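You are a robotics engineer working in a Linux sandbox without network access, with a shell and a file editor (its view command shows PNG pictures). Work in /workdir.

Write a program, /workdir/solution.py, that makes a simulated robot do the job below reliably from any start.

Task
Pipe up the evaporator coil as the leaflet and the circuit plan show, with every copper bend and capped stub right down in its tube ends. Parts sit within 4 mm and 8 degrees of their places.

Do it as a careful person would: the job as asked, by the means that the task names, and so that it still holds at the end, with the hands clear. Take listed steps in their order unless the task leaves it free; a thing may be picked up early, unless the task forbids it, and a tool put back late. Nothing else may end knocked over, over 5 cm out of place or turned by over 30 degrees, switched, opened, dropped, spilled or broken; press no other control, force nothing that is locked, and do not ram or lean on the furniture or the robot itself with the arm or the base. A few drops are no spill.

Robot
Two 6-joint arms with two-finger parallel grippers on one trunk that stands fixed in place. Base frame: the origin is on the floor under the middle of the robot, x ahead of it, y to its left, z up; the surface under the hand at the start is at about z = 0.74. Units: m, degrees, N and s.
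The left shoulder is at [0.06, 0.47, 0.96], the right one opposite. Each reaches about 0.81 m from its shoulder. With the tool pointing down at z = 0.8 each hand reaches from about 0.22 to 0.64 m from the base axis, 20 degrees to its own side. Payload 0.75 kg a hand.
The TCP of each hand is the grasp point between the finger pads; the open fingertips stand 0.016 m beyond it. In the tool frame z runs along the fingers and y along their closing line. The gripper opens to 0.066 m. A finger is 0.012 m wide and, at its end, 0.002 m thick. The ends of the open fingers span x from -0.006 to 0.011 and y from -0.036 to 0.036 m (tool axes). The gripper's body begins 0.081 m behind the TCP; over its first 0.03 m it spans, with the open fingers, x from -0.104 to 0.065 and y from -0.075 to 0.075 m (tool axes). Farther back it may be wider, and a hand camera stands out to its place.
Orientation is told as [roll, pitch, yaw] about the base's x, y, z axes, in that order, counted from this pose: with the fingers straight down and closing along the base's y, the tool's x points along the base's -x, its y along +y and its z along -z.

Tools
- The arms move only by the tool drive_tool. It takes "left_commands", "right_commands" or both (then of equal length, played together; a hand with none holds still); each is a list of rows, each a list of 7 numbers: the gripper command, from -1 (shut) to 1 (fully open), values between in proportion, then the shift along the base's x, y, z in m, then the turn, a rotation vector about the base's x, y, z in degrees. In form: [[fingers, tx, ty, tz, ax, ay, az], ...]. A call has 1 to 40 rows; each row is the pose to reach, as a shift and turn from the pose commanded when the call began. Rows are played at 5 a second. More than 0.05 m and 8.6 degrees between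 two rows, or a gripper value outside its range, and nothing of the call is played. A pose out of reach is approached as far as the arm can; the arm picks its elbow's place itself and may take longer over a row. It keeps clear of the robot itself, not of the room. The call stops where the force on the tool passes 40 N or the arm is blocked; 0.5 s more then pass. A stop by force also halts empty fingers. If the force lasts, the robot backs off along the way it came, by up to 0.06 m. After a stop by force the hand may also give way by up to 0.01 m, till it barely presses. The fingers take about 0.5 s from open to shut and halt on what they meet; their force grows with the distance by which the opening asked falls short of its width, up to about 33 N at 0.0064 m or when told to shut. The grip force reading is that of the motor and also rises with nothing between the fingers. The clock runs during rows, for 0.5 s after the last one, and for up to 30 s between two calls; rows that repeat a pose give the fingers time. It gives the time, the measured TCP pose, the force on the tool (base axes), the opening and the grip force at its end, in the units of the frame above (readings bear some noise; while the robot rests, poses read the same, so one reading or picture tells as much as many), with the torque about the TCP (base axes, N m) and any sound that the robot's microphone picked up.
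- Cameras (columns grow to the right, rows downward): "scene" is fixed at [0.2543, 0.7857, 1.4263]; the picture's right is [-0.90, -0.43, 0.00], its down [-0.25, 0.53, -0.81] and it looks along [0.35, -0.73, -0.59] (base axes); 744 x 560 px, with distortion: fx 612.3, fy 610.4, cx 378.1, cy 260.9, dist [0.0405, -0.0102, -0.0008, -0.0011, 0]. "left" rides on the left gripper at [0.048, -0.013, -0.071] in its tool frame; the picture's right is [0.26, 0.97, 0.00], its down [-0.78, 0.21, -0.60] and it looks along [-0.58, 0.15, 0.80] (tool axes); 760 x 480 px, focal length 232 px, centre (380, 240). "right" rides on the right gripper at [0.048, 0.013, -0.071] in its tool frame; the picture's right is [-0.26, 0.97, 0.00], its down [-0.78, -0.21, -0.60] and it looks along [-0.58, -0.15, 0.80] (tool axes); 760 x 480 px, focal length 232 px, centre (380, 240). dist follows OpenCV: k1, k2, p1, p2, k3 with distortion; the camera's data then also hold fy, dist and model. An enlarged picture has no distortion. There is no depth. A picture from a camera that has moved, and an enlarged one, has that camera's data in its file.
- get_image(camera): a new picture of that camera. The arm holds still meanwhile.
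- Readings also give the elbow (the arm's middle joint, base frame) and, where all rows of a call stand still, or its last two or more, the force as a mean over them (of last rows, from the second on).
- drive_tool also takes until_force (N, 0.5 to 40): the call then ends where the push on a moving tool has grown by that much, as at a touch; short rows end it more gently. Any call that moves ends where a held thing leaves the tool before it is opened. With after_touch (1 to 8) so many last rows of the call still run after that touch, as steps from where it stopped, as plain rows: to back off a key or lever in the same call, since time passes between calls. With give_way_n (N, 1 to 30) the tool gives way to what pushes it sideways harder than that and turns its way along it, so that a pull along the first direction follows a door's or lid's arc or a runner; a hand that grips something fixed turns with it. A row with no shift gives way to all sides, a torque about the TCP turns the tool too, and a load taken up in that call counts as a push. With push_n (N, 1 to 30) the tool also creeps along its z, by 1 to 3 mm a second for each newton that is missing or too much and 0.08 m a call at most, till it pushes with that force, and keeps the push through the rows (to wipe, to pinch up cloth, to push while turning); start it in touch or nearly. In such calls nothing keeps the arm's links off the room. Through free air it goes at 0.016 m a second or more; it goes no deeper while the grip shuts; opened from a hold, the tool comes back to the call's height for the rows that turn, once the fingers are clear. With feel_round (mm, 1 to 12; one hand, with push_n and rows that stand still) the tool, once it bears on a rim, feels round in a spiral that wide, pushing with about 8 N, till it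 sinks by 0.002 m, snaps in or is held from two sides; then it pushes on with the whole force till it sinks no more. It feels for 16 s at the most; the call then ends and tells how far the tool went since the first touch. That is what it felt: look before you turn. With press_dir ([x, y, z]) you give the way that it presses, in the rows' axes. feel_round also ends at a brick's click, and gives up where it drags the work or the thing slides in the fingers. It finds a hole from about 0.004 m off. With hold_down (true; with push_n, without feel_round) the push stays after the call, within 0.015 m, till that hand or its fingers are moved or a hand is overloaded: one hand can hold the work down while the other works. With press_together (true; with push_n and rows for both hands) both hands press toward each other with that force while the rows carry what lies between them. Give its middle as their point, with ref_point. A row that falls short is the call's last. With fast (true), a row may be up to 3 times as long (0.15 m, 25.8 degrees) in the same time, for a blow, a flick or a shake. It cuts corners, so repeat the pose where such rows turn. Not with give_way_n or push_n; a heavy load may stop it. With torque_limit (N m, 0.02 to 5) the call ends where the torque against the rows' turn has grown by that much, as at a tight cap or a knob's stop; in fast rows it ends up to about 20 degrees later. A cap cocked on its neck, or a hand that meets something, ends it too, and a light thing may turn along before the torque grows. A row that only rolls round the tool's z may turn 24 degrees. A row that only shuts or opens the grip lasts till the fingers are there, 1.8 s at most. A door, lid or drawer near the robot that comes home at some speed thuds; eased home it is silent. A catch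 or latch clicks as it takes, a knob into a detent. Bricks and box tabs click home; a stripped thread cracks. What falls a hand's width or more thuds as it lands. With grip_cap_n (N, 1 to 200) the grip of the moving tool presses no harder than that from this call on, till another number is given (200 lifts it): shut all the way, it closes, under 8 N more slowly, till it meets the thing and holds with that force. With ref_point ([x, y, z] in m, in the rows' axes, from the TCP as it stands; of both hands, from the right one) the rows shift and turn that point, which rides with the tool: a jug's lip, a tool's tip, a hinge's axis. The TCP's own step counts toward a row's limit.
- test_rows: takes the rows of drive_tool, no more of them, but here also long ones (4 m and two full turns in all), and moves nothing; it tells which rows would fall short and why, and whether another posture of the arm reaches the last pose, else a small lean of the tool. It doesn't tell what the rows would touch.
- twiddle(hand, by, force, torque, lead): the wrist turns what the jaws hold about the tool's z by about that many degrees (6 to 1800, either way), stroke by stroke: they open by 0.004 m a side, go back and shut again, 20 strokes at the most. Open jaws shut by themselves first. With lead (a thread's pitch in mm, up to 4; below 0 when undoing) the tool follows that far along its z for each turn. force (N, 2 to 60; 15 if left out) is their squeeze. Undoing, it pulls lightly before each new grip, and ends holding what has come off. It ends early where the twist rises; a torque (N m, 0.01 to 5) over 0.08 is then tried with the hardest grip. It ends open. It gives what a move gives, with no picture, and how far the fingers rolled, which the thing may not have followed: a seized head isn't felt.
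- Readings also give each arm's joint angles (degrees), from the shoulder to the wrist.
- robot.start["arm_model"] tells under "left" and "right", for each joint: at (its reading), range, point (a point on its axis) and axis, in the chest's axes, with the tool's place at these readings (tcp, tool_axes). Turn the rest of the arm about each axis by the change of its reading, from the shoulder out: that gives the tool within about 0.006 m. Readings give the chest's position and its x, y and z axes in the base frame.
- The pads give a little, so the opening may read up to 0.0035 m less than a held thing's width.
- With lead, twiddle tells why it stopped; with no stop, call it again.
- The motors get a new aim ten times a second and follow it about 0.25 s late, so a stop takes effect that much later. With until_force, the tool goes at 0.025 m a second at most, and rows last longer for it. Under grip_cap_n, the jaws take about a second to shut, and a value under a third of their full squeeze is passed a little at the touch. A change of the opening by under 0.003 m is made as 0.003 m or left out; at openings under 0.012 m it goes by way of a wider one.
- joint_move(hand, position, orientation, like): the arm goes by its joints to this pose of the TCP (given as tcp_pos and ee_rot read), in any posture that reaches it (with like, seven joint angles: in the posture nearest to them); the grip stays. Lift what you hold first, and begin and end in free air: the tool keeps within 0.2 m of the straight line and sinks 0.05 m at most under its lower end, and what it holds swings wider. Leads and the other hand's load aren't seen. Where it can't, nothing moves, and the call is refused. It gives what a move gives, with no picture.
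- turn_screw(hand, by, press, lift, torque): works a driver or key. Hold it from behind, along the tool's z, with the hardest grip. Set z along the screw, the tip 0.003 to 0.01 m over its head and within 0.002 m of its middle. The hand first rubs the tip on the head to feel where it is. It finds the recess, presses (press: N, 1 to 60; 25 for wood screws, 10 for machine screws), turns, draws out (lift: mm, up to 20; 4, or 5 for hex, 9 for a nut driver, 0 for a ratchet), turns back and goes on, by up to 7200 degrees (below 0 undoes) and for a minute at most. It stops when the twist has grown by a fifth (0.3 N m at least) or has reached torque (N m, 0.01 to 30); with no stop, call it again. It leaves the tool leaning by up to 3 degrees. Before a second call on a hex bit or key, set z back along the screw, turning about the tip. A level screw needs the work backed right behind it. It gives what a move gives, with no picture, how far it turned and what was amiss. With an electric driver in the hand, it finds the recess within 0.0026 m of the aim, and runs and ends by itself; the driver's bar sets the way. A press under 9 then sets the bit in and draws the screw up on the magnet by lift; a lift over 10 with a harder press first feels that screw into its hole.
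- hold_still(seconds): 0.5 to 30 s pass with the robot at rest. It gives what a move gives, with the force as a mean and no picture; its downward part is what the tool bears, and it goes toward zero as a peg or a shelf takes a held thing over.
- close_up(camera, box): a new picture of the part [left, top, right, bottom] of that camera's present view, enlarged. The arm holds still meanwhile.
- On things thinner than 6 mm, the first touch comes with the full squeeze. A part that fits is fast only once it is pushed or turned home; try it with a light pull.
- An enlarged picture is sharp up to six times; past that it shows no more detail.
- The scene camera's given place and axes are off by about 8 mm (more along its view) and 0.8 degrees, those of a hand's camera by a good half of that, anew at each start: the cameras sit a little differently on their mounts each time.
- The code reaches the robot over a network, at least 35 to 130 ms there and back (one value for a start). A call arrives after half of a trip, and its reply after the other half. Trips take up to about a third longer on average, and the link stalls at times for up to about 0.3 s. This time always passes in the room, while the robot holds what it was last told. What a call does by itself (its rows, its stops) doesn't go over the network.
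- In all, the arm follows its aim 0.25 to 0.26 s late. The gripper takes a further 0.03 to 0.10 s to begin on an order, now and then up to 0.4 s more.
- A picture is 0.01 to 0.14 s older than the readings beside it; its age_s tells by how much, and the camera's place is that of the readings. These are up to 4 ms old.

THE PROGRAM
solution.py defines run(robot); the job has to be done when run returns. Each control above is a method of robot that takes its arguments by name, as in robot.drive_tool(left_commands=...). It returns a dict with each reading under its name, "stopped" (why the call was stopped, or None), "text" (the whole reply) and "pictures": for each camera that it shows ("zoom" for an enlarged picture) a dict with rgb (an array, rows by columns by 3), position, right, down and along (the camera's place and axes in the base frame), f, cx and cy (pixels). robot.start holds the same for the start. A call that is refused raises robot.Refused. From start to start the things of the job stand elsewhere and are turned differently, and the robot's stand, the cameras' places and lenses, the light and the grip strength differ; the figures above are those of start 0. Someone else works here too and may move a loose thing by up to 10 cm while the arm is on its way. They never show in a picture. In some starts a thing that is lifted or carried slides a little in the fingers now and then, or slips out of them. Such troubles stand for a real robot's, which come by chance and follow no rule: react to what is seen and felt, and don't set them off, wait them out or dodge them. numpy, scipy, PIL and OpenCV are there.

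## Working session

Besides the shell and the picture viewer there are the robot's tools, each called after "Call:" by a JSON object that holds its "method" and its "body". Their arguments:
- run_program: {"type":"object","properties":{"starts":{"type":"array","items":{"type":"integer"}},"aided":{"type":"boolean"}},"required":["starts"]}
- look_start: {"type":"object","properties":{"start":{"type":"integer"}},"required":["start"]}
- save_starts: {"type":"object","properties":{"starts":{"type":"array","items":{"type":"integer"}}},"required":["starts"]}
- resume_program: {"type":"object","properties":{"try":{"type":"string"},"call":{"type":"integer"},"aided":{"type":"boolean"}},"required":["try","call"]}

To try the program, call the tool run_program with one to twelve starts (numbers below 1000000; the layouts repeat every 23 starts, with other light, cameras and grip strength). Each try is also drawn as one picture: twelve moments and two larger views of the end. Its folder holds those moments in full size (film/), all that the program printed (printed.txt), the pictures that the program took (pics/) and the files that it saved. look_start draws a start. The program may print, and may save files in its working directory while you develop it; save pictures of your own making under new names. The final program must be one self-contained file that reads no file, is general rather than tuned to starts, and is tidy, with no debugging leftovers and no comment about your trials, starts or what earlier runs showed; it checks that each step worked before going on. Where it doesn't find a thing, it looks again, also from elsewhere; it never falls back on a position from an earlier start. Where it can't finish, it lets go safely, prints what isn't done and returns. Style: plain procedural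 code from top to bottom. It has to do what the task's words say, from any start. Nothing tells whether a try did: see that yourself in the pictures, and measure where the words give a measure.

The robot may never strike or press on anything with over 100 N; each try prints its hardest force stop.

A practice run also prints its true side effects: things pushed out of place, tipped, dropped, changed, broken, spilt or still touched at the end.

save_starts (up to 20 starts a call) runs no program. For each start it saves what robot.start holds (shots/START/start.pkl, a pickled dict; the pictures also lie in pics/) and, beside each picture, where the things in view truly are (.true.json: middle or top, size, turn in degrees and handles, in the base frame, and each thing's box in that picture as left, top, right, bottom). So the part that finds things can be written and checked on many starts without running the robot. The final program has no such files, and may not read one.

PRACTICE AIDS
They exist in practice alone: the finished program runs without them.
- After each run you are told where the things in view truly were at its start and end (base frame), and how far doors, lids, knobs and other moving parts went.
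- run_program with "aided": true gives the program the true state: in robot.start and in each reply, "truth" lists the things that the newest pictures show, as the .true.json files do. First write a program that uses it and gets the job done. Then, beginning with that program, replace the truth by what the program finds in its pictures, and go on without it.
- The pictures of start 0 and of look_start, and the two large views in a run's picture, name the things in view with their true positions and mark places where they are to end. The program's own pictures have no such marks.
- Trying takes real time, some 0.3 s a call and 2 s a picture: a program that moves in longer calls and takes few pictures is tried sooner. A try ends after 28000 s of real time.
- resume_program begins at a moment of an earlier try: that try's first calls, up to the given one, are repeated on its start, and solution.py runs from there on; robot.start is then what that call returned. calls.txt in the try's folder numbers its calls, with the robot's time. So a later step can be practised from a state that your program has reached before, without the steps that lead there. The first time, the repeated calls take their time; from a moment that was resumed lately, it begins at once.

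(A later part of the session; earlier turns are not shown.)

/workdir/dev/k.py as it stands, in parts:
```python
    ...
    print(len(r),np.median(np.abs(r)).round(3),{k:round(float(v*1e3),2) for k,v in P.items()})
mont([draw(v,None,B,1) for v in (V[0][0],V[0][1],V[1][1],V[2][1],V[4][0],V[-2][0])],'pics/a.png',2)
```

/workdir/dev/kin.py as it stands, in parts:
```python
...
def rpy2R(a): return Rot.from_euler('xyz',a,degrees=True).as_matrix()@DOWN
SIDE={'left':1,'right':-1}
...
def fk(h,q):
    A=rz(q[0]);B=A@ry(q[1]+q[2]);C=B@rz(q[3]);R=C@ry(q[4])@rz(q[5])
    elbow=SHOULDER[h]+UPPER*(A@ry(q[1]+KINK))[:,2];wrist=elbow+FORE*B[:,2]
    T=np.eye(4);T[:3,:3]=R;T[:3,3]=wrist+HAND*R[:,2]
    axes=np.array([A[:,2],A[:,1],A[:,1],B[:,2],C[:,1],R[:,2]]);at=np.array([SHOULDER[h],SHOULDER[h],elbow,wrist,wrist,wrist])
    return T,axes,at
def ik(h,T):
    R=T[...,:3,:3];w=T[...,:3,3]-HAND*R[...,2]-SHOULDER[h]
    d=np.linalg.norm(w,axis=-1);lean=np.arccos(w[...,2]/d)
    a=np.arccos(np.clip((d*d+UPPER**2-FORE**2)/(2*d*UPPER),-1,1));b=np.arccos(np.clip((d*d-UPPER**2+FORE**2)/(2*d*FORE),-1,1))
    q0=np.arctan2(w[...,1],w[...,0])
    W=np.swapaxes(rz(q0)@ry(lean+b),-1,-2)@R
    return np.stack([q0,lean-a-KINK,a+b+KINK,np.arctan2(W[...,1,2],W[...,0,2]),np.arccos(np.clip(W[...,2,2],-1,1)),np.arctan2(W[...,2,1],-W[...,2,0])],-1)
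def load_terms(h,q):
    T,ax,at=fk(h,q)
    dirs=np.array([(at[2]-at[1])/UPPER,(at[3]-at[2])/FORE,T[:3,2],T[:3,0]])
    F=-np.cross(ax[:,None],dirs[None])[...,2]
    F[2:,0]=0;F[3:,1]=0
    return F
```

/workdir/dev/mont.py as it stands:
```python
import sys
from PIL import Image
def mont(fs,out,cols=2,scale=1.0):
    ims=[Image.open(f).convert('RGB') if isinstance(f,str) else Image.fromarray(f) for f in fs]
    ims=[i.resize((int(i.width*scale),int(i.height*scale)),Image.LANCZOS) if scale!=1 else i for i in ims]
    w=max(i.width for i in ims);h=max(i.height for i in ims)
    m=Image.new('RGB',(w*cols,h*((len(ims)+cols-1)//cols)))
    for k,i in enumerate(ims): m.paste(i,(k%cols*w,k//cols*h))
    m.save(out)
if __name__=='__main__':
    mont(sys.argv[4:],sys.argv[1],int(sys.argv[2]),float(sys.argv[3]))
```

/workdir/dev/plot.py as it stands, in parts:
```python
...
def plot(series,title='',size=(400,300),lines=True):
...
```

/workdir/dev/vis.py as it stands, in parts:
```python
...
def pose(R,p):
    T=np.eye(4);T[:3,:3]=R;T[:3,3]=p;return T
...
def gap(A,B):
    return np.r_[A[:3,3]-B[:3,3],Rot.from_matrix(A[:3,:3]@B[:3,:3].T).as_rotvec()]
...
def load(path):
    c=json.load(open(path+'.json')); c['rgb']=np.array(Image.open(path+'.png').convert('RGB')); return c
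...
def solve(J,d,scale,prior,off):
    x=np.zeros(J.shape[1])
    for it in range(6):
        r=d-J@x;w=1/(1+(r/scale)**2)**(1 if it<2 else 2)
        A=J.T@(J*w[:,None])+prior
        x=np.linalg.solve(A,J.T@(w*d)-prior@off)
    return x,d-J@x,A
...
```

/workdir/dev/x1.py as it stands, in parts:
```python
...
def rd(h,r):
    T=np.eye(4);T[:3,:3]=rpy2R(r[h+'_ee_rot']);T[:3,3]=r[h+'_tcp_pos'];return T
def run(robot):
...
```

Call:
{"method": "run_program", "body": {"starts": [2,3,4,5], "aided": true}}

```text
start 2: the program ran to its end; ended at 142 s after 135 calls; force stops 0; side effects: none; picture: runs/007_start2/film.png
truly, at the start (base frame, m): short return bend middle [0.552, 0.376, 0.776], turned -99.0 degrees; short return bend middle [0.602, 0.368, 0.776], turned -99.0 degrees; short return bend middle [0.651, 0.36, 0.776], turned -99.0 degrees; short return bend middle [0.7, 0.352, 0.776], turned -99.0 degrees; short return bend middle [0.75, 0.343, 0.776], turned -99.0 degrees; red inlet stub middle [0.38, 0.456, 0.771], turned -91.0 degrees; red inlet stub middle [0.386, 0.388, 0.771], turned -155.0 degrees; short return bend middle [0.532, -0.298, 0.776], turned -88.0 degrees; short return bend middle [0.582, -0.296, 0.776], turned -88.0 degrees; short return bend middle [0.632, -0.294, 0.776], turned -88.0 degrees; long crossover bend middle [0.682, -0.292, 0.782], turned -88.0 degrees; long crossover bend middle [0.732, -0.29, 0.782], turned -88.0 degrees; blue outlet stub middle [0.347, -0.153, 0.771], turned -138.0 degrees; blue outlet stub middle [0.336, -0.322, 0.771], turned 156.0 degrees; drilled bend block middle [0.626, 0.364, 0.75], turned -99.0 degrees
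truly, at the end (base frame, m): short return bend middle [0.552, 0.376, 0.776], turned -99.0 degrees; short return bend middle [0.602, 0.368, 0.776], turned -99.0 degrees; short return bend middle [0.651, 0.36, 0.776], turned -99.0 degrees; short return bend middle [0.7, 0.352, 0.776], turned -99.0 degrees; short return bend middle [0.75, 0.343, 0.776], turned -99.0 degrees; red inlet stub middle [0.38, 0.456, 0.771], turned -91.0 degrees; red inlet stub middle [0.386, 0.388, 0.771], turned -155.0 degrees; short return bend middle [0.532, -0.298, 0.776], turned -88.0 degrees; short return bend middle [0.582, -0.296, 0.776], turned -88.0 degrees; short return bend middle [0.632, -0.294, 0.776], turned -88.0 degrees; long crossover bend middle [0.682, -0.292, 0.782], turned -88.0 degrees; long crossover bend middle [0.732, -0.29, 0.782], turned -88.0 degrees; blue outlet stub middle [0.347, -0.153, 0.771], turned -138.0 degrees; blue outlet stub middle [0.336, -0.322, 0.771], turned 156.0 degrees; drilled bend block middle [0.607, -0.295, 0.75], turned -88.0 degrees; drilled bend block middle [0.626, 0.364, 0.75], turned -99.0 degrees
1798979588.6465948 142.1

start 3: the program ran to its end; ended at 142 s after 135 calls; force stops 0; side effects: none; picture: runs/007_start3/film.png
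truly, at the start (base frame, m): short return bend middle [0.547, 0.309, 0.776], turned -109.0 degrees; short return bend middle [0.594, 0.293, 0.776], turned -109.0 degrees; short return bend middle [0.642, 0.277, 0.776], turned -109.0 degrees; short return bend middle [0.689, 0.261, 0.776], turned -109.0 degrees; short return bend middle [0.737, 0.245, 0.776], turned -109.0 degrees; red inlet stub middle [0.266, 0.203, 0.771], turned 59.0 degrees; red inlet stub middle [0.413, 0.215, 0.771], turned -68.0 degrees; short return bend middle [0.496, -0.398, 0.776], turned -88.0 degrees; short return bend middle [0.546, -0.396, 0.776], turned -88.0 degrees; short return bend middle [0.596, -0.394, 0.776], turned -88.0 degrees; long crossover bend middle [0.646, -0.392, 0.782], turned -88.0 degrees; long crossover bend middle [0.696, -0.39, 0.782], turned -88.0 degrees; blue outlet stub middle [0.393, -0.312, 0.771], turned -84.0 degrees; blue outlet stub middle [0.267, -0.331, 0.771], turned 88.0 degrees; blue buffer capacitor middle [0.527, 0.954, 0.768], turned -95.0 degrees; drilled bend block middle [0.571, -0.395, 0.75], turned -88.0 degrees
truly, at the end (base frame, m): short return bend middle [0.547, 0.309, 0.776], turned -109.0 degrees; short return bend middle [0.594, 0.293, 0.776], turned -109.0 degrees; short return bend middle [0.642, 0.277, 0.776], turned -109.0 degrees; short return bend middle [0.689, 0.261, 0.776], turned -109.0 degrees; short return bend middle [0.737, 0.245, 0.776], turned -109.0 degrees; red inlet stub middle [0.266, 0.203, 0.771], turned 59.0 degrees; red inlet stub middle [0.413, 0.215, 0.771], turned -68.0 degrees; short return bend middle [0.496, -0.398, 0.776], turned -88.0 degrees; short return bend middle [0.546, -0.396,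 0.776], turned -88.0 degrees; short return bend middle [0.596, -0.394, 0.776], turned -88.0 degrees; long crossover bend middle [0.646, -0.392, 0.782], turned -88.0 degrees; long crossover bend middle [0.696, -0.39, 0.782], turned -88.0 degrees; blue outlet stub middle [0.393, -0.312, 0.771], turned -84.0 degrees; blue outlet stub middle [0.267, -0.331, 0.771], turned 88.0 degrees; drilled bend block middle [0.571, -0.395, 0.75], turned -88.0 degrees; drilled bend block middle [0.618, 0.285, 0.75], turned -109.0 degrees
1798979598.979717 141.6

start 4: the program ran to its end; ended at 151 s after 135 calls; force stops 0; side effects: none; picture: runs/007_start4/film.png
truly, at the start (base frame, m): short return bend middle [0.549, 0.365, 0.776], turned -94.0 degrees; short return bend middle [0.599, 0.362, 0.776], turned -94.0 degrees; short return bend middle [0.649, 0.358, 0.776], turned -94.0 degrees; short return bend middle [0.698, 0.354, 0.776], turned -94.0 degrees; short return bend middle [0.748, 0.351, 0.776], turned -94.0 degrees; red inlet stub middle [0.334, 0.396, 0.771], turned -64.0 degrees; red inlet stub middle [0.403, 0.23, 0.771], turned -179.0 degrees; short return bend middle [0.458, -0.269, 0.776], turned -92.0 degrees; short return bend middle [0.508, -0.271, 0.776], turned -92.0 degrees; short return bend middle [0.558, -0.273, 0.776], turned -92.0 degrees; long crossover bend middle [0.608, -0.274, 0.782], turned -92.0 degrees; long crossover bend middle [0.658, -0.276, 0.782], turned -92.0 degrees; blue outlet stub middle [0.412, -0.17, 0.771], turned -5.0 degrees; blue outlet stub middle [0.318, -0.325, 0.771], turned -93.0 degrees; drilled bend block middle [0.533, -0.272, 0.75], turned -92.0 degrees
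truly, at the end (base frame, m): short return bend middle [0.549, 0.365, 0.776], turned -94.0 degrees; short return bend middle [0.599, 0.362, 0.776], turned -94.0 degrees; short return bend middle [0.649, 0.358, 0.776], turned -94.0 degrees; short return bend middle [0.698, 0.354, 0.776], turned -94.0 degrees; short return bend middle [0.748, 0.351, 0.776], turned -94.0 degrees; red inlet stub middle [0.334, 0.396, 0.771], turned -64.0 degrees; red inlet stub middle [0.403, 0.23, 0.771], turned -179.0 degrees; short return bend middle [0.458, -0.269, 0.776], turned -92.0 degrees; short return bend middle [0.508, -0.271, 0.776], turned -92.0 degrees; short return bend middle [0.558, -0.273, 0.776], turned -92.0 degrees; long crossover bend middle [0.608, -0.274, 0.782], turned -92.0 degrees; long crossover bend middle [0.658, -0.276, 0.782], turned -92.0 degrees; blue outlet stub middle [0.412, -0.17, 0.771], turned -5.0 degrees; blue outlet stub middle [0.318, -0.325, 0.771], turned -93.0 degrees; drilled bend block middle [0.533, -0.272, 0.75], turned -92.0 degrees; drilled bend block middle [0.624, 0.36, 0.75], turned -94.0 degrees
1798979611.9318073 150.9

start 5: the program ran to its end; ended at 151 s after 135 calls; force stops 0; side effects: none; picture: runs/007_start5/film.png
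truly, at the start (base frame, m): short return bend middle [0.469, 0.444, 0.776], turned -63.0 degrees; short return bend middle [0.513, 0.468, 0.776], turned -63.0 degrees; short return bend middle [0.558, 0.491, 0.776], turned -63.0 degrees; short return bend middle [0.602, 0.514, 0.776], turned -63.0 degrees; short return bend middle [0.646, 0.537, 0.776], turned -63.0 degrees; red inlet stub middle [0.335, 0.313, 0.771], turned -74.0 degrees; red inlet stub middle [0.301, 0.381, 0.771], turned 142.0 degrees; short return bend middle [0.497, -0.198, 0.776], turned -80.0 degrees; short return bend middle [0.547, -0.19, 0.776], turned -80.0 degrees; short return bend middle [0.596, -0.181, 0.776], turned -80.0 degrees; long crossover bend middle [0.645, -0.173, 0.782], turned -80.0 degrees; long crossover bend middle [0.694, -0.164, 0.782], turned -80.0 degrees; blue outlet stub middle [0.417, -0.201, 0.771], turned -90.0 degrees; blue outlet stub middle [0.543, -0.327, 0.771], turned -74.0 degrees; drilled bend block middle [0.571, -0.185, 0.75], turned -80.0 degrees
truly, at the end (base frame, m): short return bend middle [0.469, 0.444, 0.776], turned -63.0 degrees; short return bend middle [0.513, 0.468, 0.776], turned -63.0 degrees; short return bend middle [0.558, 0.491, 0.776], turned -63.0 degrees; short return bend middle [0.602, 0.514, 0.776], turned -63.0 degrees; short return bend middle [0.646, 0.537, 0.776], turned -63.0 degrees; red inlet stub middle [0.335, 0.313, 0.771], turned -74.0 degrees; red inlet stub middle [0.301, 0.381, 0.771], turned 142.0 degrees; short return bend middle [0.497, -0.198, 0.776], turned -80.0 degrees; short return bend middle [0.547, -0.19, 0.776], turned -80.0 degrees; short return bend middle [0.596, -0.181, 0.776], turned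 -80.0 degrees; long crossover bend middle [0.645, -0.173, 0.782], turned -80.0 degrees; long crossover bend middle [0.694, -0.164, 0.782], turned -80.0 degrees; blue outlet stub middle [0.417, -0.201, 0.771], turned -90.0 degrees; blue outlet stub middle [0.543, -0.327, 0.771], turned -74.0 degrees; drilled bend block middle [0.571, -0.185, 0.75], turned -80.0 degrees; drilled bend block middle [0.536, 0.479, 0.75], turned -63.0 degrees
1798979613.61385 151.2
```

```bash
cd /workdir; python3 -c "import time;print(time.time())"; cat > dev/x1a.py <<'E'
import sys,pickle; sys.path.insert(0,'dev')
from vis import *
from kin import *
from plot import plot
from mont import mont
np.set_printoptions(precision=2,suppress=True,linewidth=200)
def rd(h,r): return pose(rpy2R(r[h+'_ee_rot']),r[h+'_tcp_pos'])
out=[]
for st,h in ((2,'left'),(3,'right'),(4,'left')):
    L=pickle.load(open(f'runs/007_start{st}/log.pkl','rb'))
    qc=np.degrees([l['q'][h] for l in L]);qr=np.degrees([ik(h,rd(h,l['r'])) for l in L])
    d=np.sign(np.diff(qc,axis=0,prepend=qc[:1]))
    for j in range(6):
        out.append(plot([(np.arange(90),(qr-qc)[:90,j]),(np.arange(90),(qc[:90,j]-np.repeat(qc[[0,45],j],45))/10)],f'{st}{h} j{j}'))
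mont(out,'pics/a.png',3,1.0)
E
python3 dev/x1a.py; cat dev/plot.py
```

```text
1798979636.6439219
import numpy as np, cv2
COL=[(220,0,0),(0,130,0),(0,0,230),(200,120,0),(150,0,150),(0,150,150)]
def plot(series,title='',size=(400,300),lines=True):
    W,H=size;im=np.full((H,W,3),255,np.uint8)
    xs=np.concatenate([np.asarray(s[0],float) for s in series]);ys=np.concatenate([np.asarray(s[1],float) for s in series])
    x0,x1,y0,y1=xs.min(),xs.max()+1e-9,ys.min(),ys.max()+1e-9
    P=lambda x,y:(int(45+(x-x0)/(x1-x0)*(W-55)),int(H-20-(y-y0)/(y1-y0)*(H-40)))
    for t in np.linspace(0,1,5):
        y=y0+t*(y1-y0);cv2.line(im,P(x0,y),P(x1,y),(220,220,220));cv2.putText(im,f'{y:.2f}',(0,P(x0,y)[1]),0,.38,(0,0,0))
        x=x0+t*(x1-x0);cv2.line(im,P(x,y0),P(x,y1),(220,220,220));cv2.putText(im,f'{x:.1f}',(P(x,y0)[0]-20,H-4),0,.38,(0,0,0))
    for k,(x,y) in enumerate(series):
        pts=[P(a,b) for a,b in zip(x,y)]
        for i,p in enumerate(pts):
            cv2.circle(im,p,2,COL[k%6],-1)
            if i and lines: cv2.line(im,pts[i-1],p,COL[k%6])
    cv2.putText(im,title,(50,14),0,.45,(0,0,0))
    return im
```

View /workdir/pics/a.png

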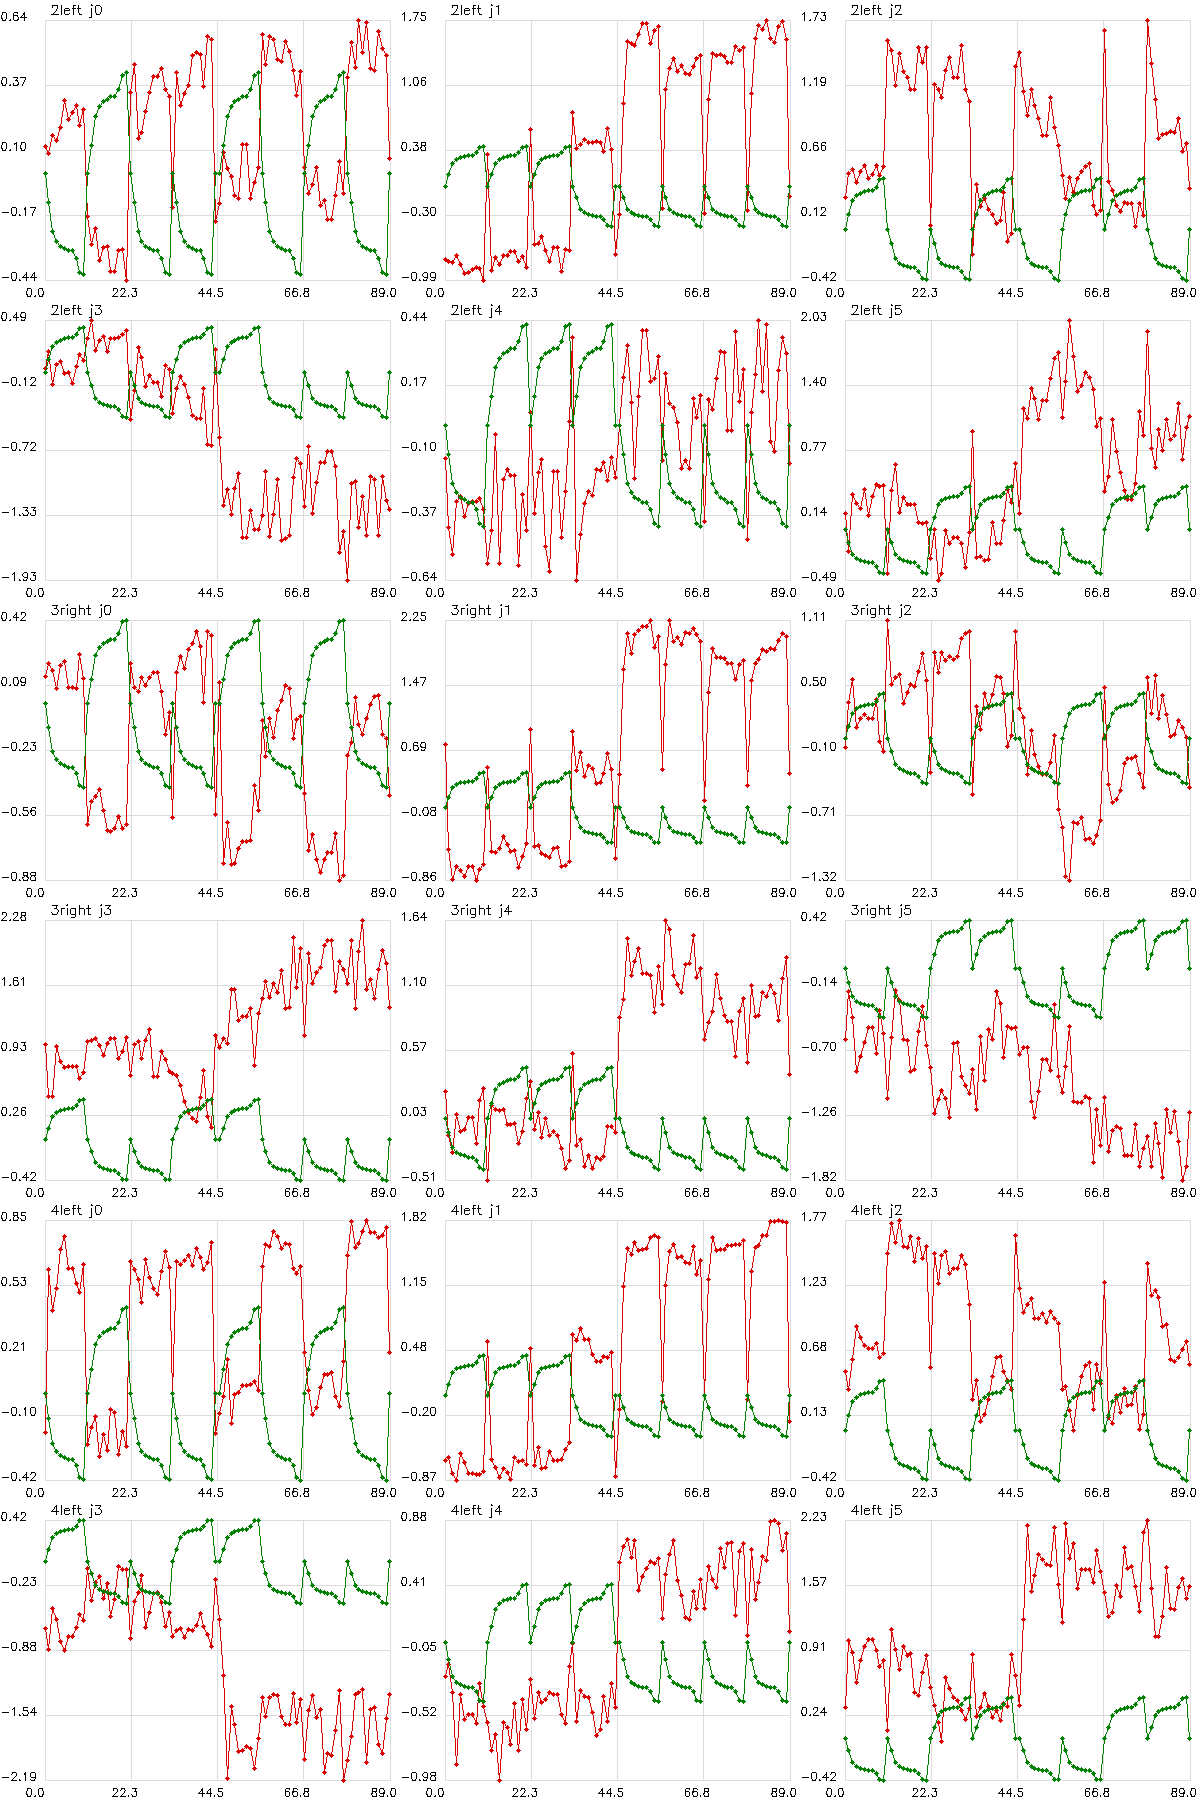

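```bash
cd /workdir; cat > dev/x1b.py <<'E'
import sys,pickle; sys.path.insert(0,'dev')
from vis import *
from kin import *
np.set_printoptions(precision=2,suppress=True,linewidth=220)
def rd(h,r): return pose(rpy2R(r[h+'_ee_rot']),r[h+'_tcp_pos'])
st,h=2,'left'
L=pickle.load(open(f'runs/007_start{st}/log.pkl','rb'))
for i in list(range(0,12))+list(range(46,57))+list(range(68,80)):
    l=L[i];r=l['r'];qc=np.degrees(l['q'][h]);qj=np.array(r[h+'_joint angles'])[[0,1,3,4,5,6]]*[-SIDE[h],1,1,-SIDE[h],1,-SIDE[h]]
    print(i,qc,qj-qc,np.degrees(ik(h,rd(h,r)))-qj,gap(rd(h,r),fk(h,l['q'][h])[0])*([1e3]*3+[57.3]*3),r[h+'_wrist_force'])
E
python3 dev/x1b.py
```

```text
0 [-24.58  11.99  94.16   9.89  55.94 -28.83] [ 0.08 -0.69  0.24  0.01 -0.04  0.13] [ 0.03 -0.08  0.02  0.02 -0.1   0.03] [-0.5   1.3   4.9  -0.19 -0.6  -0.07] [2.2, 0.0, 4.6]
1 [-25.78  13.19  95.36  11.09  54.74 -30.03] [ 0.08 -0.79  0.44  0.11 -0.34 -0.07] [ 0.01 -0.    0.02  0.08 -0.09 -0.14] [-0.29  1.33  4.2  -0.25 -0.74  0.14] [2.1, -0.3, 4.0]
2 [-26.98  14.39  96.56  12.29  53.54 -31.23] [ 0.18 -0.89  0.54 -0.09 -0.44  0.33] [-0.02  0.09 -0.05 -0.02 -0.1   0.01] [-0.21  0.95  4.05 -0.39 -0.67 -0.23] [1.5, 0.6, 3.5]
3 [-27.38  14.79  96.96  12.69  53.14 -31.63] [ 0.18 -0.69  0.34  0.01 -0.24  0.33] [-0.04 -0.04  0.05  0.06 -0.08 -0.08] [-0.13  1.38  3.96 -0.18 -0.59 -0.19] [1.6, 1.1, 2.3]
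4 [-27.58  14.99  97.16  12.89  52.94 -31.83] [ 0.28 -0.79  0.44  0.01 -0.24  0.43] [-0.08 -0.04  0.04  0.09 -0.06 -0.23] [-0.31  2.08  4.26 -0.17 -0.59 -0.1 ] [1.9, 0.5, 3.9]
5 [-27.68  15.09  97.26  12.99  52.84 -31.93] [ 0.38 -0.89  0.44 -0.09 -0.24  0.53] [-0.07 -0.03  0.09  0.08 -0.14 -0.14] [-0.1   2.63  4.7  -0.26 -0.64 -0.14] [2.7, -0.2, 3.8]
6 [-27.78  15.19  97.36  13.09  52.74 -32.03] [ 0.28 -0.89  0.44 -0.09 -0.24  0.33] [-0.05 -0.01 -0.02  0.09 -0.09 -0.2 ] [ 0.02  1.87  5.15 -0.35 -0.69  0.03] [2.9, -0.1, 3.8]
7 [-27.78  15.19  97.36  13.09  52.74 -32.03] [ 0.28 -0.89  0.54 -0.09 -0.34  0.33] [-0.02  0.01 -0.09 -0.01  0.02 -0.01] [-0.18  1.97  4.75 -0.35 -0.59 -0.07] [1.9, 0.0, 3.9]
8 [-28.08  15.49  97.66  13.39  52.44 -32.33] [ 0.28 -0.79  0.44  0.01 -0.24  0.43] [ 0.01 -0.06  0.09  0.04 -0.08  0.  ] [-0.21  2.7   4.18 -0.14 -0.55 -0.22] [1.2, -0.4, 3.4]
9 [-28.68  16.09  98.26  13.99  51.84 -32.93] [ 0.18 -0.89  0.44  0.11 -0.24  0.53] [ 0.03  0.02  0.    0.06 -0.07 -0.11] [ 0.14  2.12  4.81 -0.1  -0.67 -0.33] [1.8, -1.3, 4.2]
10 [-28.78  16.19  98.36  14.09  51.74 -33.03] [ 0.28 -0.99  0.54  0.01 -0.34  0.53] [-0.01  0.   -0.02  0.1  -0.01 -0.1 ] [ 0.09  2.55  5.35 -0.19 -0.71 -0.26] [2.2, -1.2, 3.7]
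11 [-24.58  11.99  94.16   9.89  55.94 -28.83] [-0.22  0.31  1.54  0.31 -0.54 -0.37] [ 0.05  0.03  0.02  0.   -0.04 -0.06] [ -5.3    1.6  -11.5    0.66   1.1    0.03] [-1.0, -1.2, -6.2]
46 [-18.08  26.69  73.35 -33.46  36.83  27.92] [ 0.08  0.91  1.05 -1.24  0.37  1.28] [ 0.01 -0.04  0.09 -0.01 -0.17 -0.11] [ -3.3   -0.52 -17.01   0.14   1.83  -0.54] [-4.9, 2.3, -4.5]
47 [-16.88  25.49  72.15 -32.26  35.63  26.72] [ 0.08  1.51  1.05 -1.14  0.27  1.28] [-0.06  0.01 -0.11  0.05  0.06 -0.21] [ -1.92  -1.64 -23.44   0.39   2.39  -0.64] [-0.4, 0.8, -5.4]
48 [-16.48  25.09  71.75 -31.86  35.23  26.32] [-0.02  1.51  1.15 -1.24  0.17  1.38] [ 0.01 -0.01  0.01 -0.09 -0.08 -0.02] [ -1.83  -2.08 -24.27   0.36   2.31  -0.69] [-0.2, 0.5, -7.0]
49 [-16.28  24.89  71.55 -31.66  35.03  26.12] [-0.02  1.51  0.95 -1.14 -0.03  1.38] [-0.07 -0.03  0.08  0.06 -0.19 -0.11] [ -0.72  -2.37 -22.66   0.44   1.89  -0.58] [4.1, -1.1, -3.9]
50 [-16.18  24.79  71.45 -31.56  34.93  26.02] [-0.02  1.61  0.95 -0.94  0.17  1.18] [-0.08 -0.02 -0.04 -0.   -0.05 -0.11] [ -1.11  -2.72 -23.96   0.51   2.24  -0.67] [-1.4, -0.7, -6.4]
51 [-16.08  24.69  71.35 -31.46  34.83  25.92] [ 0.08  1.71  0.85 -1.54  0.37  1.28] [ 0.05 -0.   -0.08  0.    0.02 -0.03] [ -0.48  -1.77 -24.07   0.09   2.51  -0.62] [-0.9, -0.7, -5.1]
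52 [-16.08  24.69  71.35 -31.46  34.83  25.92] [ 0.08  1.71  0.85 -1.54  0.37  1.28] [ 0.05 -0.   -0.08  0.    0.02 -0.03] [ -0.48  -1.77 -24.07   0.09   2.51  -0.62] [0.0, -0.5, -4.0]
53 [-15.78  24.39  71.05 -31.16  34.53  25.62] [-0.12  1.51  1.15 -1.24  0.17  1.48] [ 0.02 -0.01 -0.06 -0.04  0.01 -0.02] [ -1.65  -3.25 -24.2    0.46   2.27  -0.89] [-0.1, -0.1, -4.9]
54 [-15.18  23.79  70.45 -30.56  33.93  25.02] [-0.02  1.61  0.85 -1.34  0.17  1.58] [-0.01  0.02 -0.01 -0.13  0.02  0.08] [ -0.12  -3.21 -23.67   0.4    2.13  -0.92] [0.7, 1.1, -4.7]
55 [-15.08  23.69  70.35 -30.46  33.83  24.92] [-0.02  1.71  0.65 -1.44  0.37  1.68] [ 0.05 -0.04  0.04 -0.02 -0.09  0.03] [  0.41  -2.79 -23.21   0.42   2.08  -0.93] [-1.9, 0.1, -6.2]
56 [-19.28  27.89  74.55 -34.66  38.03  29.12] [ 0.58 -0.19  0.35 -1.24 -0.03  0.98] [ 0.   -0.05  0.1  -0.1  -0.12  0.11] [ 1.1   4.    1.1  -0.63 -0.09  0.23] [0.0, 0.2, 2.9]
68 [-18.08  26.69  75.75 -35.86  36.83  30.32] [-0.02  0.91  0.35 -0.74  0.27  0.68] [-0.06 -0.    0.04  0.05 -0.17 -0.17] [ -1.53  -1.84 -12.02   0.05   1.25  -0.32] [9.5, -3.4, 0.1]
69 [-16.88  25.49  76.95 -37.06  35.63  31.52] [-0.02  1.41  0.35 -1.24  0.07  1.08] [-0.02 -0.02 -0.03 -0.08 -0.   -0.02] [ -0.61  -2.64 -15.86  -0.13   1.49  -0.46] [15.5, -5.1, 0.9]
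70 [-16.48  25.09  77.35 -37.46  35.23  31.92] [ 0.08  1.41  0.15 -0.94  0.27  0.68] [-0.05 -0.04  0.04 -0.08 -0.08  0.08] [ -0.12  -1.73 -15.21  -0.07   1.53  -0.34] [14.8, -4.4, 0.5]
71 [-16.28  24.89  77.55 -37.66  35.03  32.12] [-0.12  1.41  0.05 -0.74  0.37  0.48] [-0.01 -0.03  0.09 -0.1  -0.06  0.08] [ -0.86  -3.14 -15.44  -0.01   1.64  -0.47] [10.8, -3.9, -1.3]
72 [-16.18  24.79  77.65 -37.76  34.93  32.22] [-0.12  1.41  0.15 -0.84  0.37  0.48] [ 0.01 -0.05  0.07 -0.   -0.07 -0.1 ] [ -1.03  -2.89 -15.75  -0.1    1.79  -0.34] [15.1, -5.2, 1.5]
73 [-16.08  24.69  77.75 -37.86  34.83  32.32] [-0.12  1.31  0.15 -0.74  0.07  0.38] [-0.07 -0.01  0.06  0.   -0.09 -0.09] [ -0.39  -3.15 -14.66  -0.1    1.49  -0.19] [14.5, -4.4, -0.9]
74 [-16.08  24.69  77.75 -37.86  34.83  32.32] [-0.12  1.31  0.15 -0.74  0.07  0.38] [-0.07 -0.01  0.06  0.   -0.09 -0.09] [ -0.39  -3.15 -14.66  -0.1    1.49  -0.19] [14.9, -4.0, 0.3]
75 [-15.78  24.39  78.05 -38.16  34.53  32.62] [-0.12  1.51 -0.05 -0.84  0.37  0.48] [ 0.03 -0.05  0.07 -0.04  0.02 -0.04] [ -0.37  -3.03 -15.49  -0.13   1.74  -0.4 ] [11.2, -3.9, -1.0]
76 [-15.18  23.79  78.65 -38.76  33.93  33.22] [ 0.08  1.41  0.15 -1.54  0.17  1.08] [-0.03  0.02  0.06 -0.14 -0.07  0.06] [  0.45  -2.33 -15.02  -0.47   1.49  -0.32] [14.6, -4.7, 0.5]
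77 [-15.08  23.69  78.75 -38.86  33.83  33.32] [-0.02  1.41  0.15 -1.44  0.27  0.98] [-0.06  0.04 -0.03 -0.04 -0.04 -0.07] [ -0.08  -3.6  -15.03  -0.43   1.59  -0.44] [15.7, -4.7, 0.4]
78 [-19.28  27.89  74.55 -34.66  38.03  29.12] [ 0.38 -0.19  1.75 -1.94 -0.43  1.98] [ 0.02 -0.07 -0.02  0.01 -0.05 -0.07] [-3.2   2.9  -6.9  -0.4   0.57 -0.16] [-13.4, 4.7, -1.9]
79 [-20.48  26.69  73.35 -35.86  36.83  30.32] [ 0.48  1.01  1.35 -0.94 -0.03  0.68] [ 0.07 -0.04  0.02 -0.1   0.08  0.11] [ -1.09   4.75 -19.72   0.28   2.14   0.22] [-2.2, 1.5, -3.6]
```

```bash
cd /workdir; cat > dev/x1c.py <<'E'
import sys,pickle; sys.path.insert(0,'dev')
from vis import *
from kin import *
from plot import plot
from mont import mont
np.set_printoptions(precision=2,suppress=True,linewidth=220)
def rd(h,r): return pose(rpy2R(r[h+'_ee_rot']),r[h+'_tcp_pos'])
out=[]
for st in (2,3,4,5):
  for h in SIDE:
    L=pickle.load(open(f'runs/007_start{st}/log.pkl','rb'))
    qc=np.array([l['q'][h] for l in L]);qr=np.array([ik(h,rd(h,l['r'])) for l in L]);e=np.degrees(qr-qc)
    tau=[]
    for l,q in zip(L,qr):
        T,ax,at=fk(h,q);J=np.c_[np.cross(ax,T[:3,3]-at),ax]
        tau.append(J@np.r_[l['r'][h+'_wrist_force'],l['r'][h+'_torque']])
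    tau=np.array(tau);F=np.array([load_terms(h,q) for q in qr])
    if st==2 and h=='left':
        for j in range(6): out.append(plot([(e[k:k+45,j],tau[k:k+45,j]) for k in (0,45,90)],f'j{j} tau vs e',lines=False))
    K=[]
    for j in range(6):
        A=np.c_[e[:,j],np.ones(len(e)),F[:,j]];x=np.linalg.lstsq(A,tau[:,j],rcond=None)[0];K.append(x[0])
    print(st,h,'K Nm/deg',np.array(K))
mont(out,'pics/a.png',3,1.0)
# all data: sag + friction
D={}
for f in ('004_start0','004_start1','005_start1'):
    for h in SIDE:
        L=[l for l in pickle.load(open(f'runs/{f}/calib.pkl','rb')) if l['h']==h]
        D[f,h]=(np.array([ik(h,pose(l['cmd'][1],l['cmd'][0])) for l in L]),np.array([ik(h,rd(h,l['r'])) for l in L]))
for st in (2,3,4,5):
    L=pickle.load(open(f'runs/007_start{st}/log.pkl','rb'))
    for h in SIDE: D[st,h]=(np.array([l['q'][h] for l in L]),np.array([ik(h,rd(h,l['r'])) for l in L]))
for j in range(6):
    print('joint',j)
    for (f,h),(qc,qr) in D.items():
        if len(qc)<3: continue
        dq=np.degrees(np.diff(qr[:,j]));ok=np.abs(dq)>.35;d=np.sign(dq)
        F=np.array([load_terms(h,q)[j] for q in qr[1:]]);g=F@[5,3.3,1.0,-0.05]
        e=np.degrees(qr-qc)[1:,j]
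        A=np.c_[np.ones(len(d)),F,d,d*np.abs(g)][ok];x=np.linalg.solve(A.T@A+np.eye(7)*.01,A.T@e[ok])
        print('  ',f,h,x,np.std(e[ok]-A@x).round(2),ok.sum())
E
python3 dev/x1c.py
```

```text
2 left K Nm/deg [ 0.44  0.25  4.73  0.05 -1.67  0.07]
2 right K Nm/deg [ 0.85  0.13  5.07  0.2  -1.45 -0.03]
3 left K Nm/deg [0.75 0.56 4.43 0.14 0.5  0.1 ]
3 right K Nm/deg [ 0.92  0.08  3.89  0.11 -1.73 -0.03]
4 left K Nm/deg [ 0.64  0.38  5.03  0.1  -0.73  0.05]
4 right K Nm/deg [ 0.97  0.11  5.18  0.1  -0.91 -0.04]
5 left K Nm/deg [0.67 0.65 4.55 0.11 0.17 0.04]
5 right K Nm/deg [ 0.76  0.27  4.68  0.08 -1.34 -0.02]
joint 0
   004_start0 left [ 0.08  0.    0.    0.    0.   -0.17  0.  ] 0.27 15
   004_start0 right [-0.24  0.    0.    0.    0.   -0.16  0.  ] 0.21 14
   004_start1 left [ 0.07  0.    0.    0.    0.   -0.13  0.  ] 0.27 15
   004_start1 right [-0.26  0.    0.    0.    0.   -0.11  0.  ] 0.2 14
   005_start1 left [ 0.48  0.    0.    0.    0.   -0.2   0.  ] 0.07 34
   005_start1 right [-0.51  0.    0.    0.    0.   -0.21  0.  ] 0.05 31
   2 left [-0.05  0.    0.    0.    0.   -0.25  0.  ] 0.3 64
   2 right [-0.31  0.    0.    0.    0.   -0.33  0.  ] 0.31 61
   3 left [-0.3   0.    0.    0.    0.   -0.23  0.  ] 0.15 57
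   3 right [-0.08  0.    0.    0.    0.   -0.27  0.  ] 0.32 60
   4 left [ 0.12  0.    0.    0.    0.   -0.34  0.  ] 0.29 59
   4 right [-0.28  0.    0.    0.    0.   -0.31  0.  ] 0.33 59
   5 left [ 0.09  0.    0.    0.    0.   -0.3   0.  ] 0.29 61
   5 right [-0.19  0.    0.    0.    0.   -0.17  0.  ] 0.36 64
joint 1
   004_start0 left [-2.63  4.65 -0.71  0.83 -0.09  4.68 -0.7 ] 0.8 15
   004_start0 right [ 1.01 -0.57 -0.42  0.38 -0.36 -1.1   0.07] 0.46 15
   004_start1 left [-3.05  5.15 -0.45  0.41 -0.21  5.53 -0.81] 0.81 15
   004_start1 right [ 0.65 -1.92  0.14  1.42 -0.25 -1.95  0.17] 0.36 15
   005_start1 left [ 0.11  0.41  0.23  1.73  1.09 -0.31 -0.08] 0.1 21
   005_start1 right [ 0.15 -0.07  0.46  1.33  0.93 -0.27 -0.09] 0.11 25
   2 left [-1.15  1.3   0.86  0.75  0.55 -0.03 -0.11] 0.11 54
   2 right [-1.58  2.61  0.24  1.2   0.28 -0.13 -0.1 ] 0.1 54
   3 left [-0.67  0.04  1.7  -0.44  0.39  0.02 -0.12] 0.14 56
   3 right [-0.85  1.9   0.22  1.41  0.57 -0.37 -0.05] 0.15 56
   4 left [-0.8   1.33  0.37  0.94  0.46  0.03 -0.12] 0.1 50
   4 right [-1.23  2.93 -0.01  0.85  0.29 -0.19 -0.09] 0.1 52
   5 left [-0.98  1.71  0.61  0.77  0.41 -0.03 -0.11] 0.13 52
   5 right [-1.49  0.97  0.66  2.16  0.47  0.03 -0.12] 0.09 51
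joint 2
   004_start0 left [ 0.97  0.   -1.25  1.05 -0.47 -6.57  1.63] 1.49 15
   004_start0 right [-0.11  0.    2.17 -1.18  1.33 -1.52  0.36] 0.74 15
   004_start1 left [ 1.51  0.   -2.14  1.09 -0.43 -5.52  1.36] 1.44 15
   004_start1 right [ 1.39  0.    2.05 -2.54  1.18 -2.97  0.71] 0.54 15
   005_start1 left [ 0.34  0.    0.   -0.94 -0.24  0.29 -0.13] 0.16 29
   005_start1 right [-0.37  0.   -1.31  0.58 -2.35  0.56 -0.22] 0.28 29
   2 left [ 1.89  0.   -2.21  0.39 -1.07 -1.13  0.17] 0.21 56
   2 right [ 1.7   0.   -1.33 -1.45 -0.62 -0.74  0.08] 0.19 59
   3 left [ 1.65  0.   -2.88  2.13 -0.76 -0.55  0.04] 0.28 67
   3 right [ 2.2   0.   -2.34 -1.2  -0.87 -0.57  0.03] 0.29 62
   4 left [ 1.59  0.   -1.42 -0.15 -0.86 -0.79  0.1 ] 0.18 59
   4 right [ 2.01  0.   -1.74 -1.28 -0.65 -0.97  0.15] 0.19 63
   5 left [ 1.62  0.   -1.44 -0.26 -0.76 -0.55  0.05] 0.2 62
   5 right [ 1.68  0.   -1.79 -1.37 -0.8  -0.42 -0.02] 0.18 61
joint 3
   004_start0 left [-0.94  0.    0.    0.42  0.74 -0.75  4.52] 0.51 15
   004_start0 right [ 1.65  0.    0.    1.63  1.18 -0.17  0.45] 0.75 15
   004_start1 left [-0.93  0.    0.    1.66  1.06 -0.79  5.35] 0.58 15
   004_start1 right [ 1.39  0.    0.   -0.36  1.34 -0.18 -1.07] 0.51 15
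   005_start1 left [-1.41  0.    0.   -1.23  2.7  -0.11  1.36] 0.16 30
   005_start1 right [ 1.4   0.    0.   -1.45  2.8  -0.11  1.02] 0.18 29
   2 left [-0.91  0.    0.   -1.1   2.13 -0.2   0.52] 0.23 66
   2 right [ 2.02  0.    0.    1.26  2.66 -0.08 -0.28] 0.21 63
   3 left [ 1.41  0.    0.   -0.27 -0.38 -0.19  0.53] 0.21 69
   3 right [ 1.61  0.    0.    0.56  2.5  -0.2   0.29] 0.2 67
   4 left [-1.44  0.    0.   -0.51  2.31 -0.23  0.59] 0.25 66
   4 right [ 2.13  0.    0.    0.73  2.78 -0.12  0.15] 0.26 72
   5 left [-1.33  0.    0.   -0.88  2.2  -0.2   0.35] 0.2 65
   5 right [ 2.19  0.    0.    1.36  3.04 -0.13  0.14] 0.22 68
joint 4
   004_start0 left [ 0.07  0.    0.    1.05 -0.04 -1.35  2.97] 1.37 15
   004_start0 right [ 1.13  0.    0.   -0.3   0.41 -1.96  3.59] 0.98 14
   004_start1 left [ 0.23  0.    0.    1.2   0.31 -1.04  2.07] 1.38 15
   004_start1 right [ 1.36  0.    0.   -1.13  0.98 -2.64  4.21] 0.83 15
   005_start1 left [ 0.04  0.    0.    1.85  0.49 -0.98  1.38] 0.17 28
   005_start1 right [ 0.89  0.    0.   -0.41  0.28 -1.32  1.91] 0.23 29
   2 left [ 0.88  0.    0.   -0.71  1.06 -0.03 -0.24] 0.18 64
   2 right [ 0.43  0.    0.    3.34  1.37  0.08 -0.43] 0.23 66
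   3 left [ 1.99  0.    0.   -4.61  0.13 -0.25  0.28] 0.29 69
   3 right [ 0.46  0.    0.    2.    1.18 -0.01 -0.25] 0.26 61
   4 left [ 0.48  0.    0.    1.31  1.43 -0.06 -0.09] 0.18 65
   4 right [ 0.3   0.    0.    3.31  1.39  0.06 -0.34] 0.25 65
   5 left [ 0.36  0.    0.    1.28  1.3  -0.06  0.17] 0.2 67
   5 right [ 0.72  0.    0.    2.64  1.33  0.03 -0.33] 0.27 67
joint 5
   004_start0 left [ 0.58  0.    0.    0.   -1.24  0.03 -0.94] 0.73 15
   004_start0 right [-1.43  0.    0.    0.   -1.06  0.26 -1.11] 0.64 15
   004_start1 left [ 0.61  0.    0.    0.   -1.92 -0.22  0.15] 0.74 15
   004_start1 right [-1.26  0.    0.    0.   -1.21  0.08 -0.17] 0.54 15
   005_start1 left [ 1.64  0.    0.    0.   -1.99 -0.01 -0.08] 0.21 25
   005_start1 right [-1.8   0.    0.    0.   -1.52 -0.1  -0.22] 0.25 21
   2 left [-0.14  0.    0.    0.    4.31 -0.33  2.5 ] 0.55 65
   2 right [-0.65  0.    0.    0.    2.6  -0.04 -2.35] 0.63 62
   3 left [-1.02  0.    0.    0.   -1.1  -0.12  1.33] 0.29 69
   3 right [-0.29  0.    0.    0.    3.17  0.04 -1.8 ] 0.61 67
   4 left [ 0.22  0.    0.    0.    4.64 -0.28  4.67] 0.62 64
   4 right [-0.64  0.    0.    0.    3.92  0.06 -3.18] 0.66 67
   5 left [-0.01  0.    0.    0.    5.45 -0.31  4.41] 0.52 65
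   5 right [-0.46  0.    0.    0.    3.17 -0.08 -2.63] 0.76 63
```

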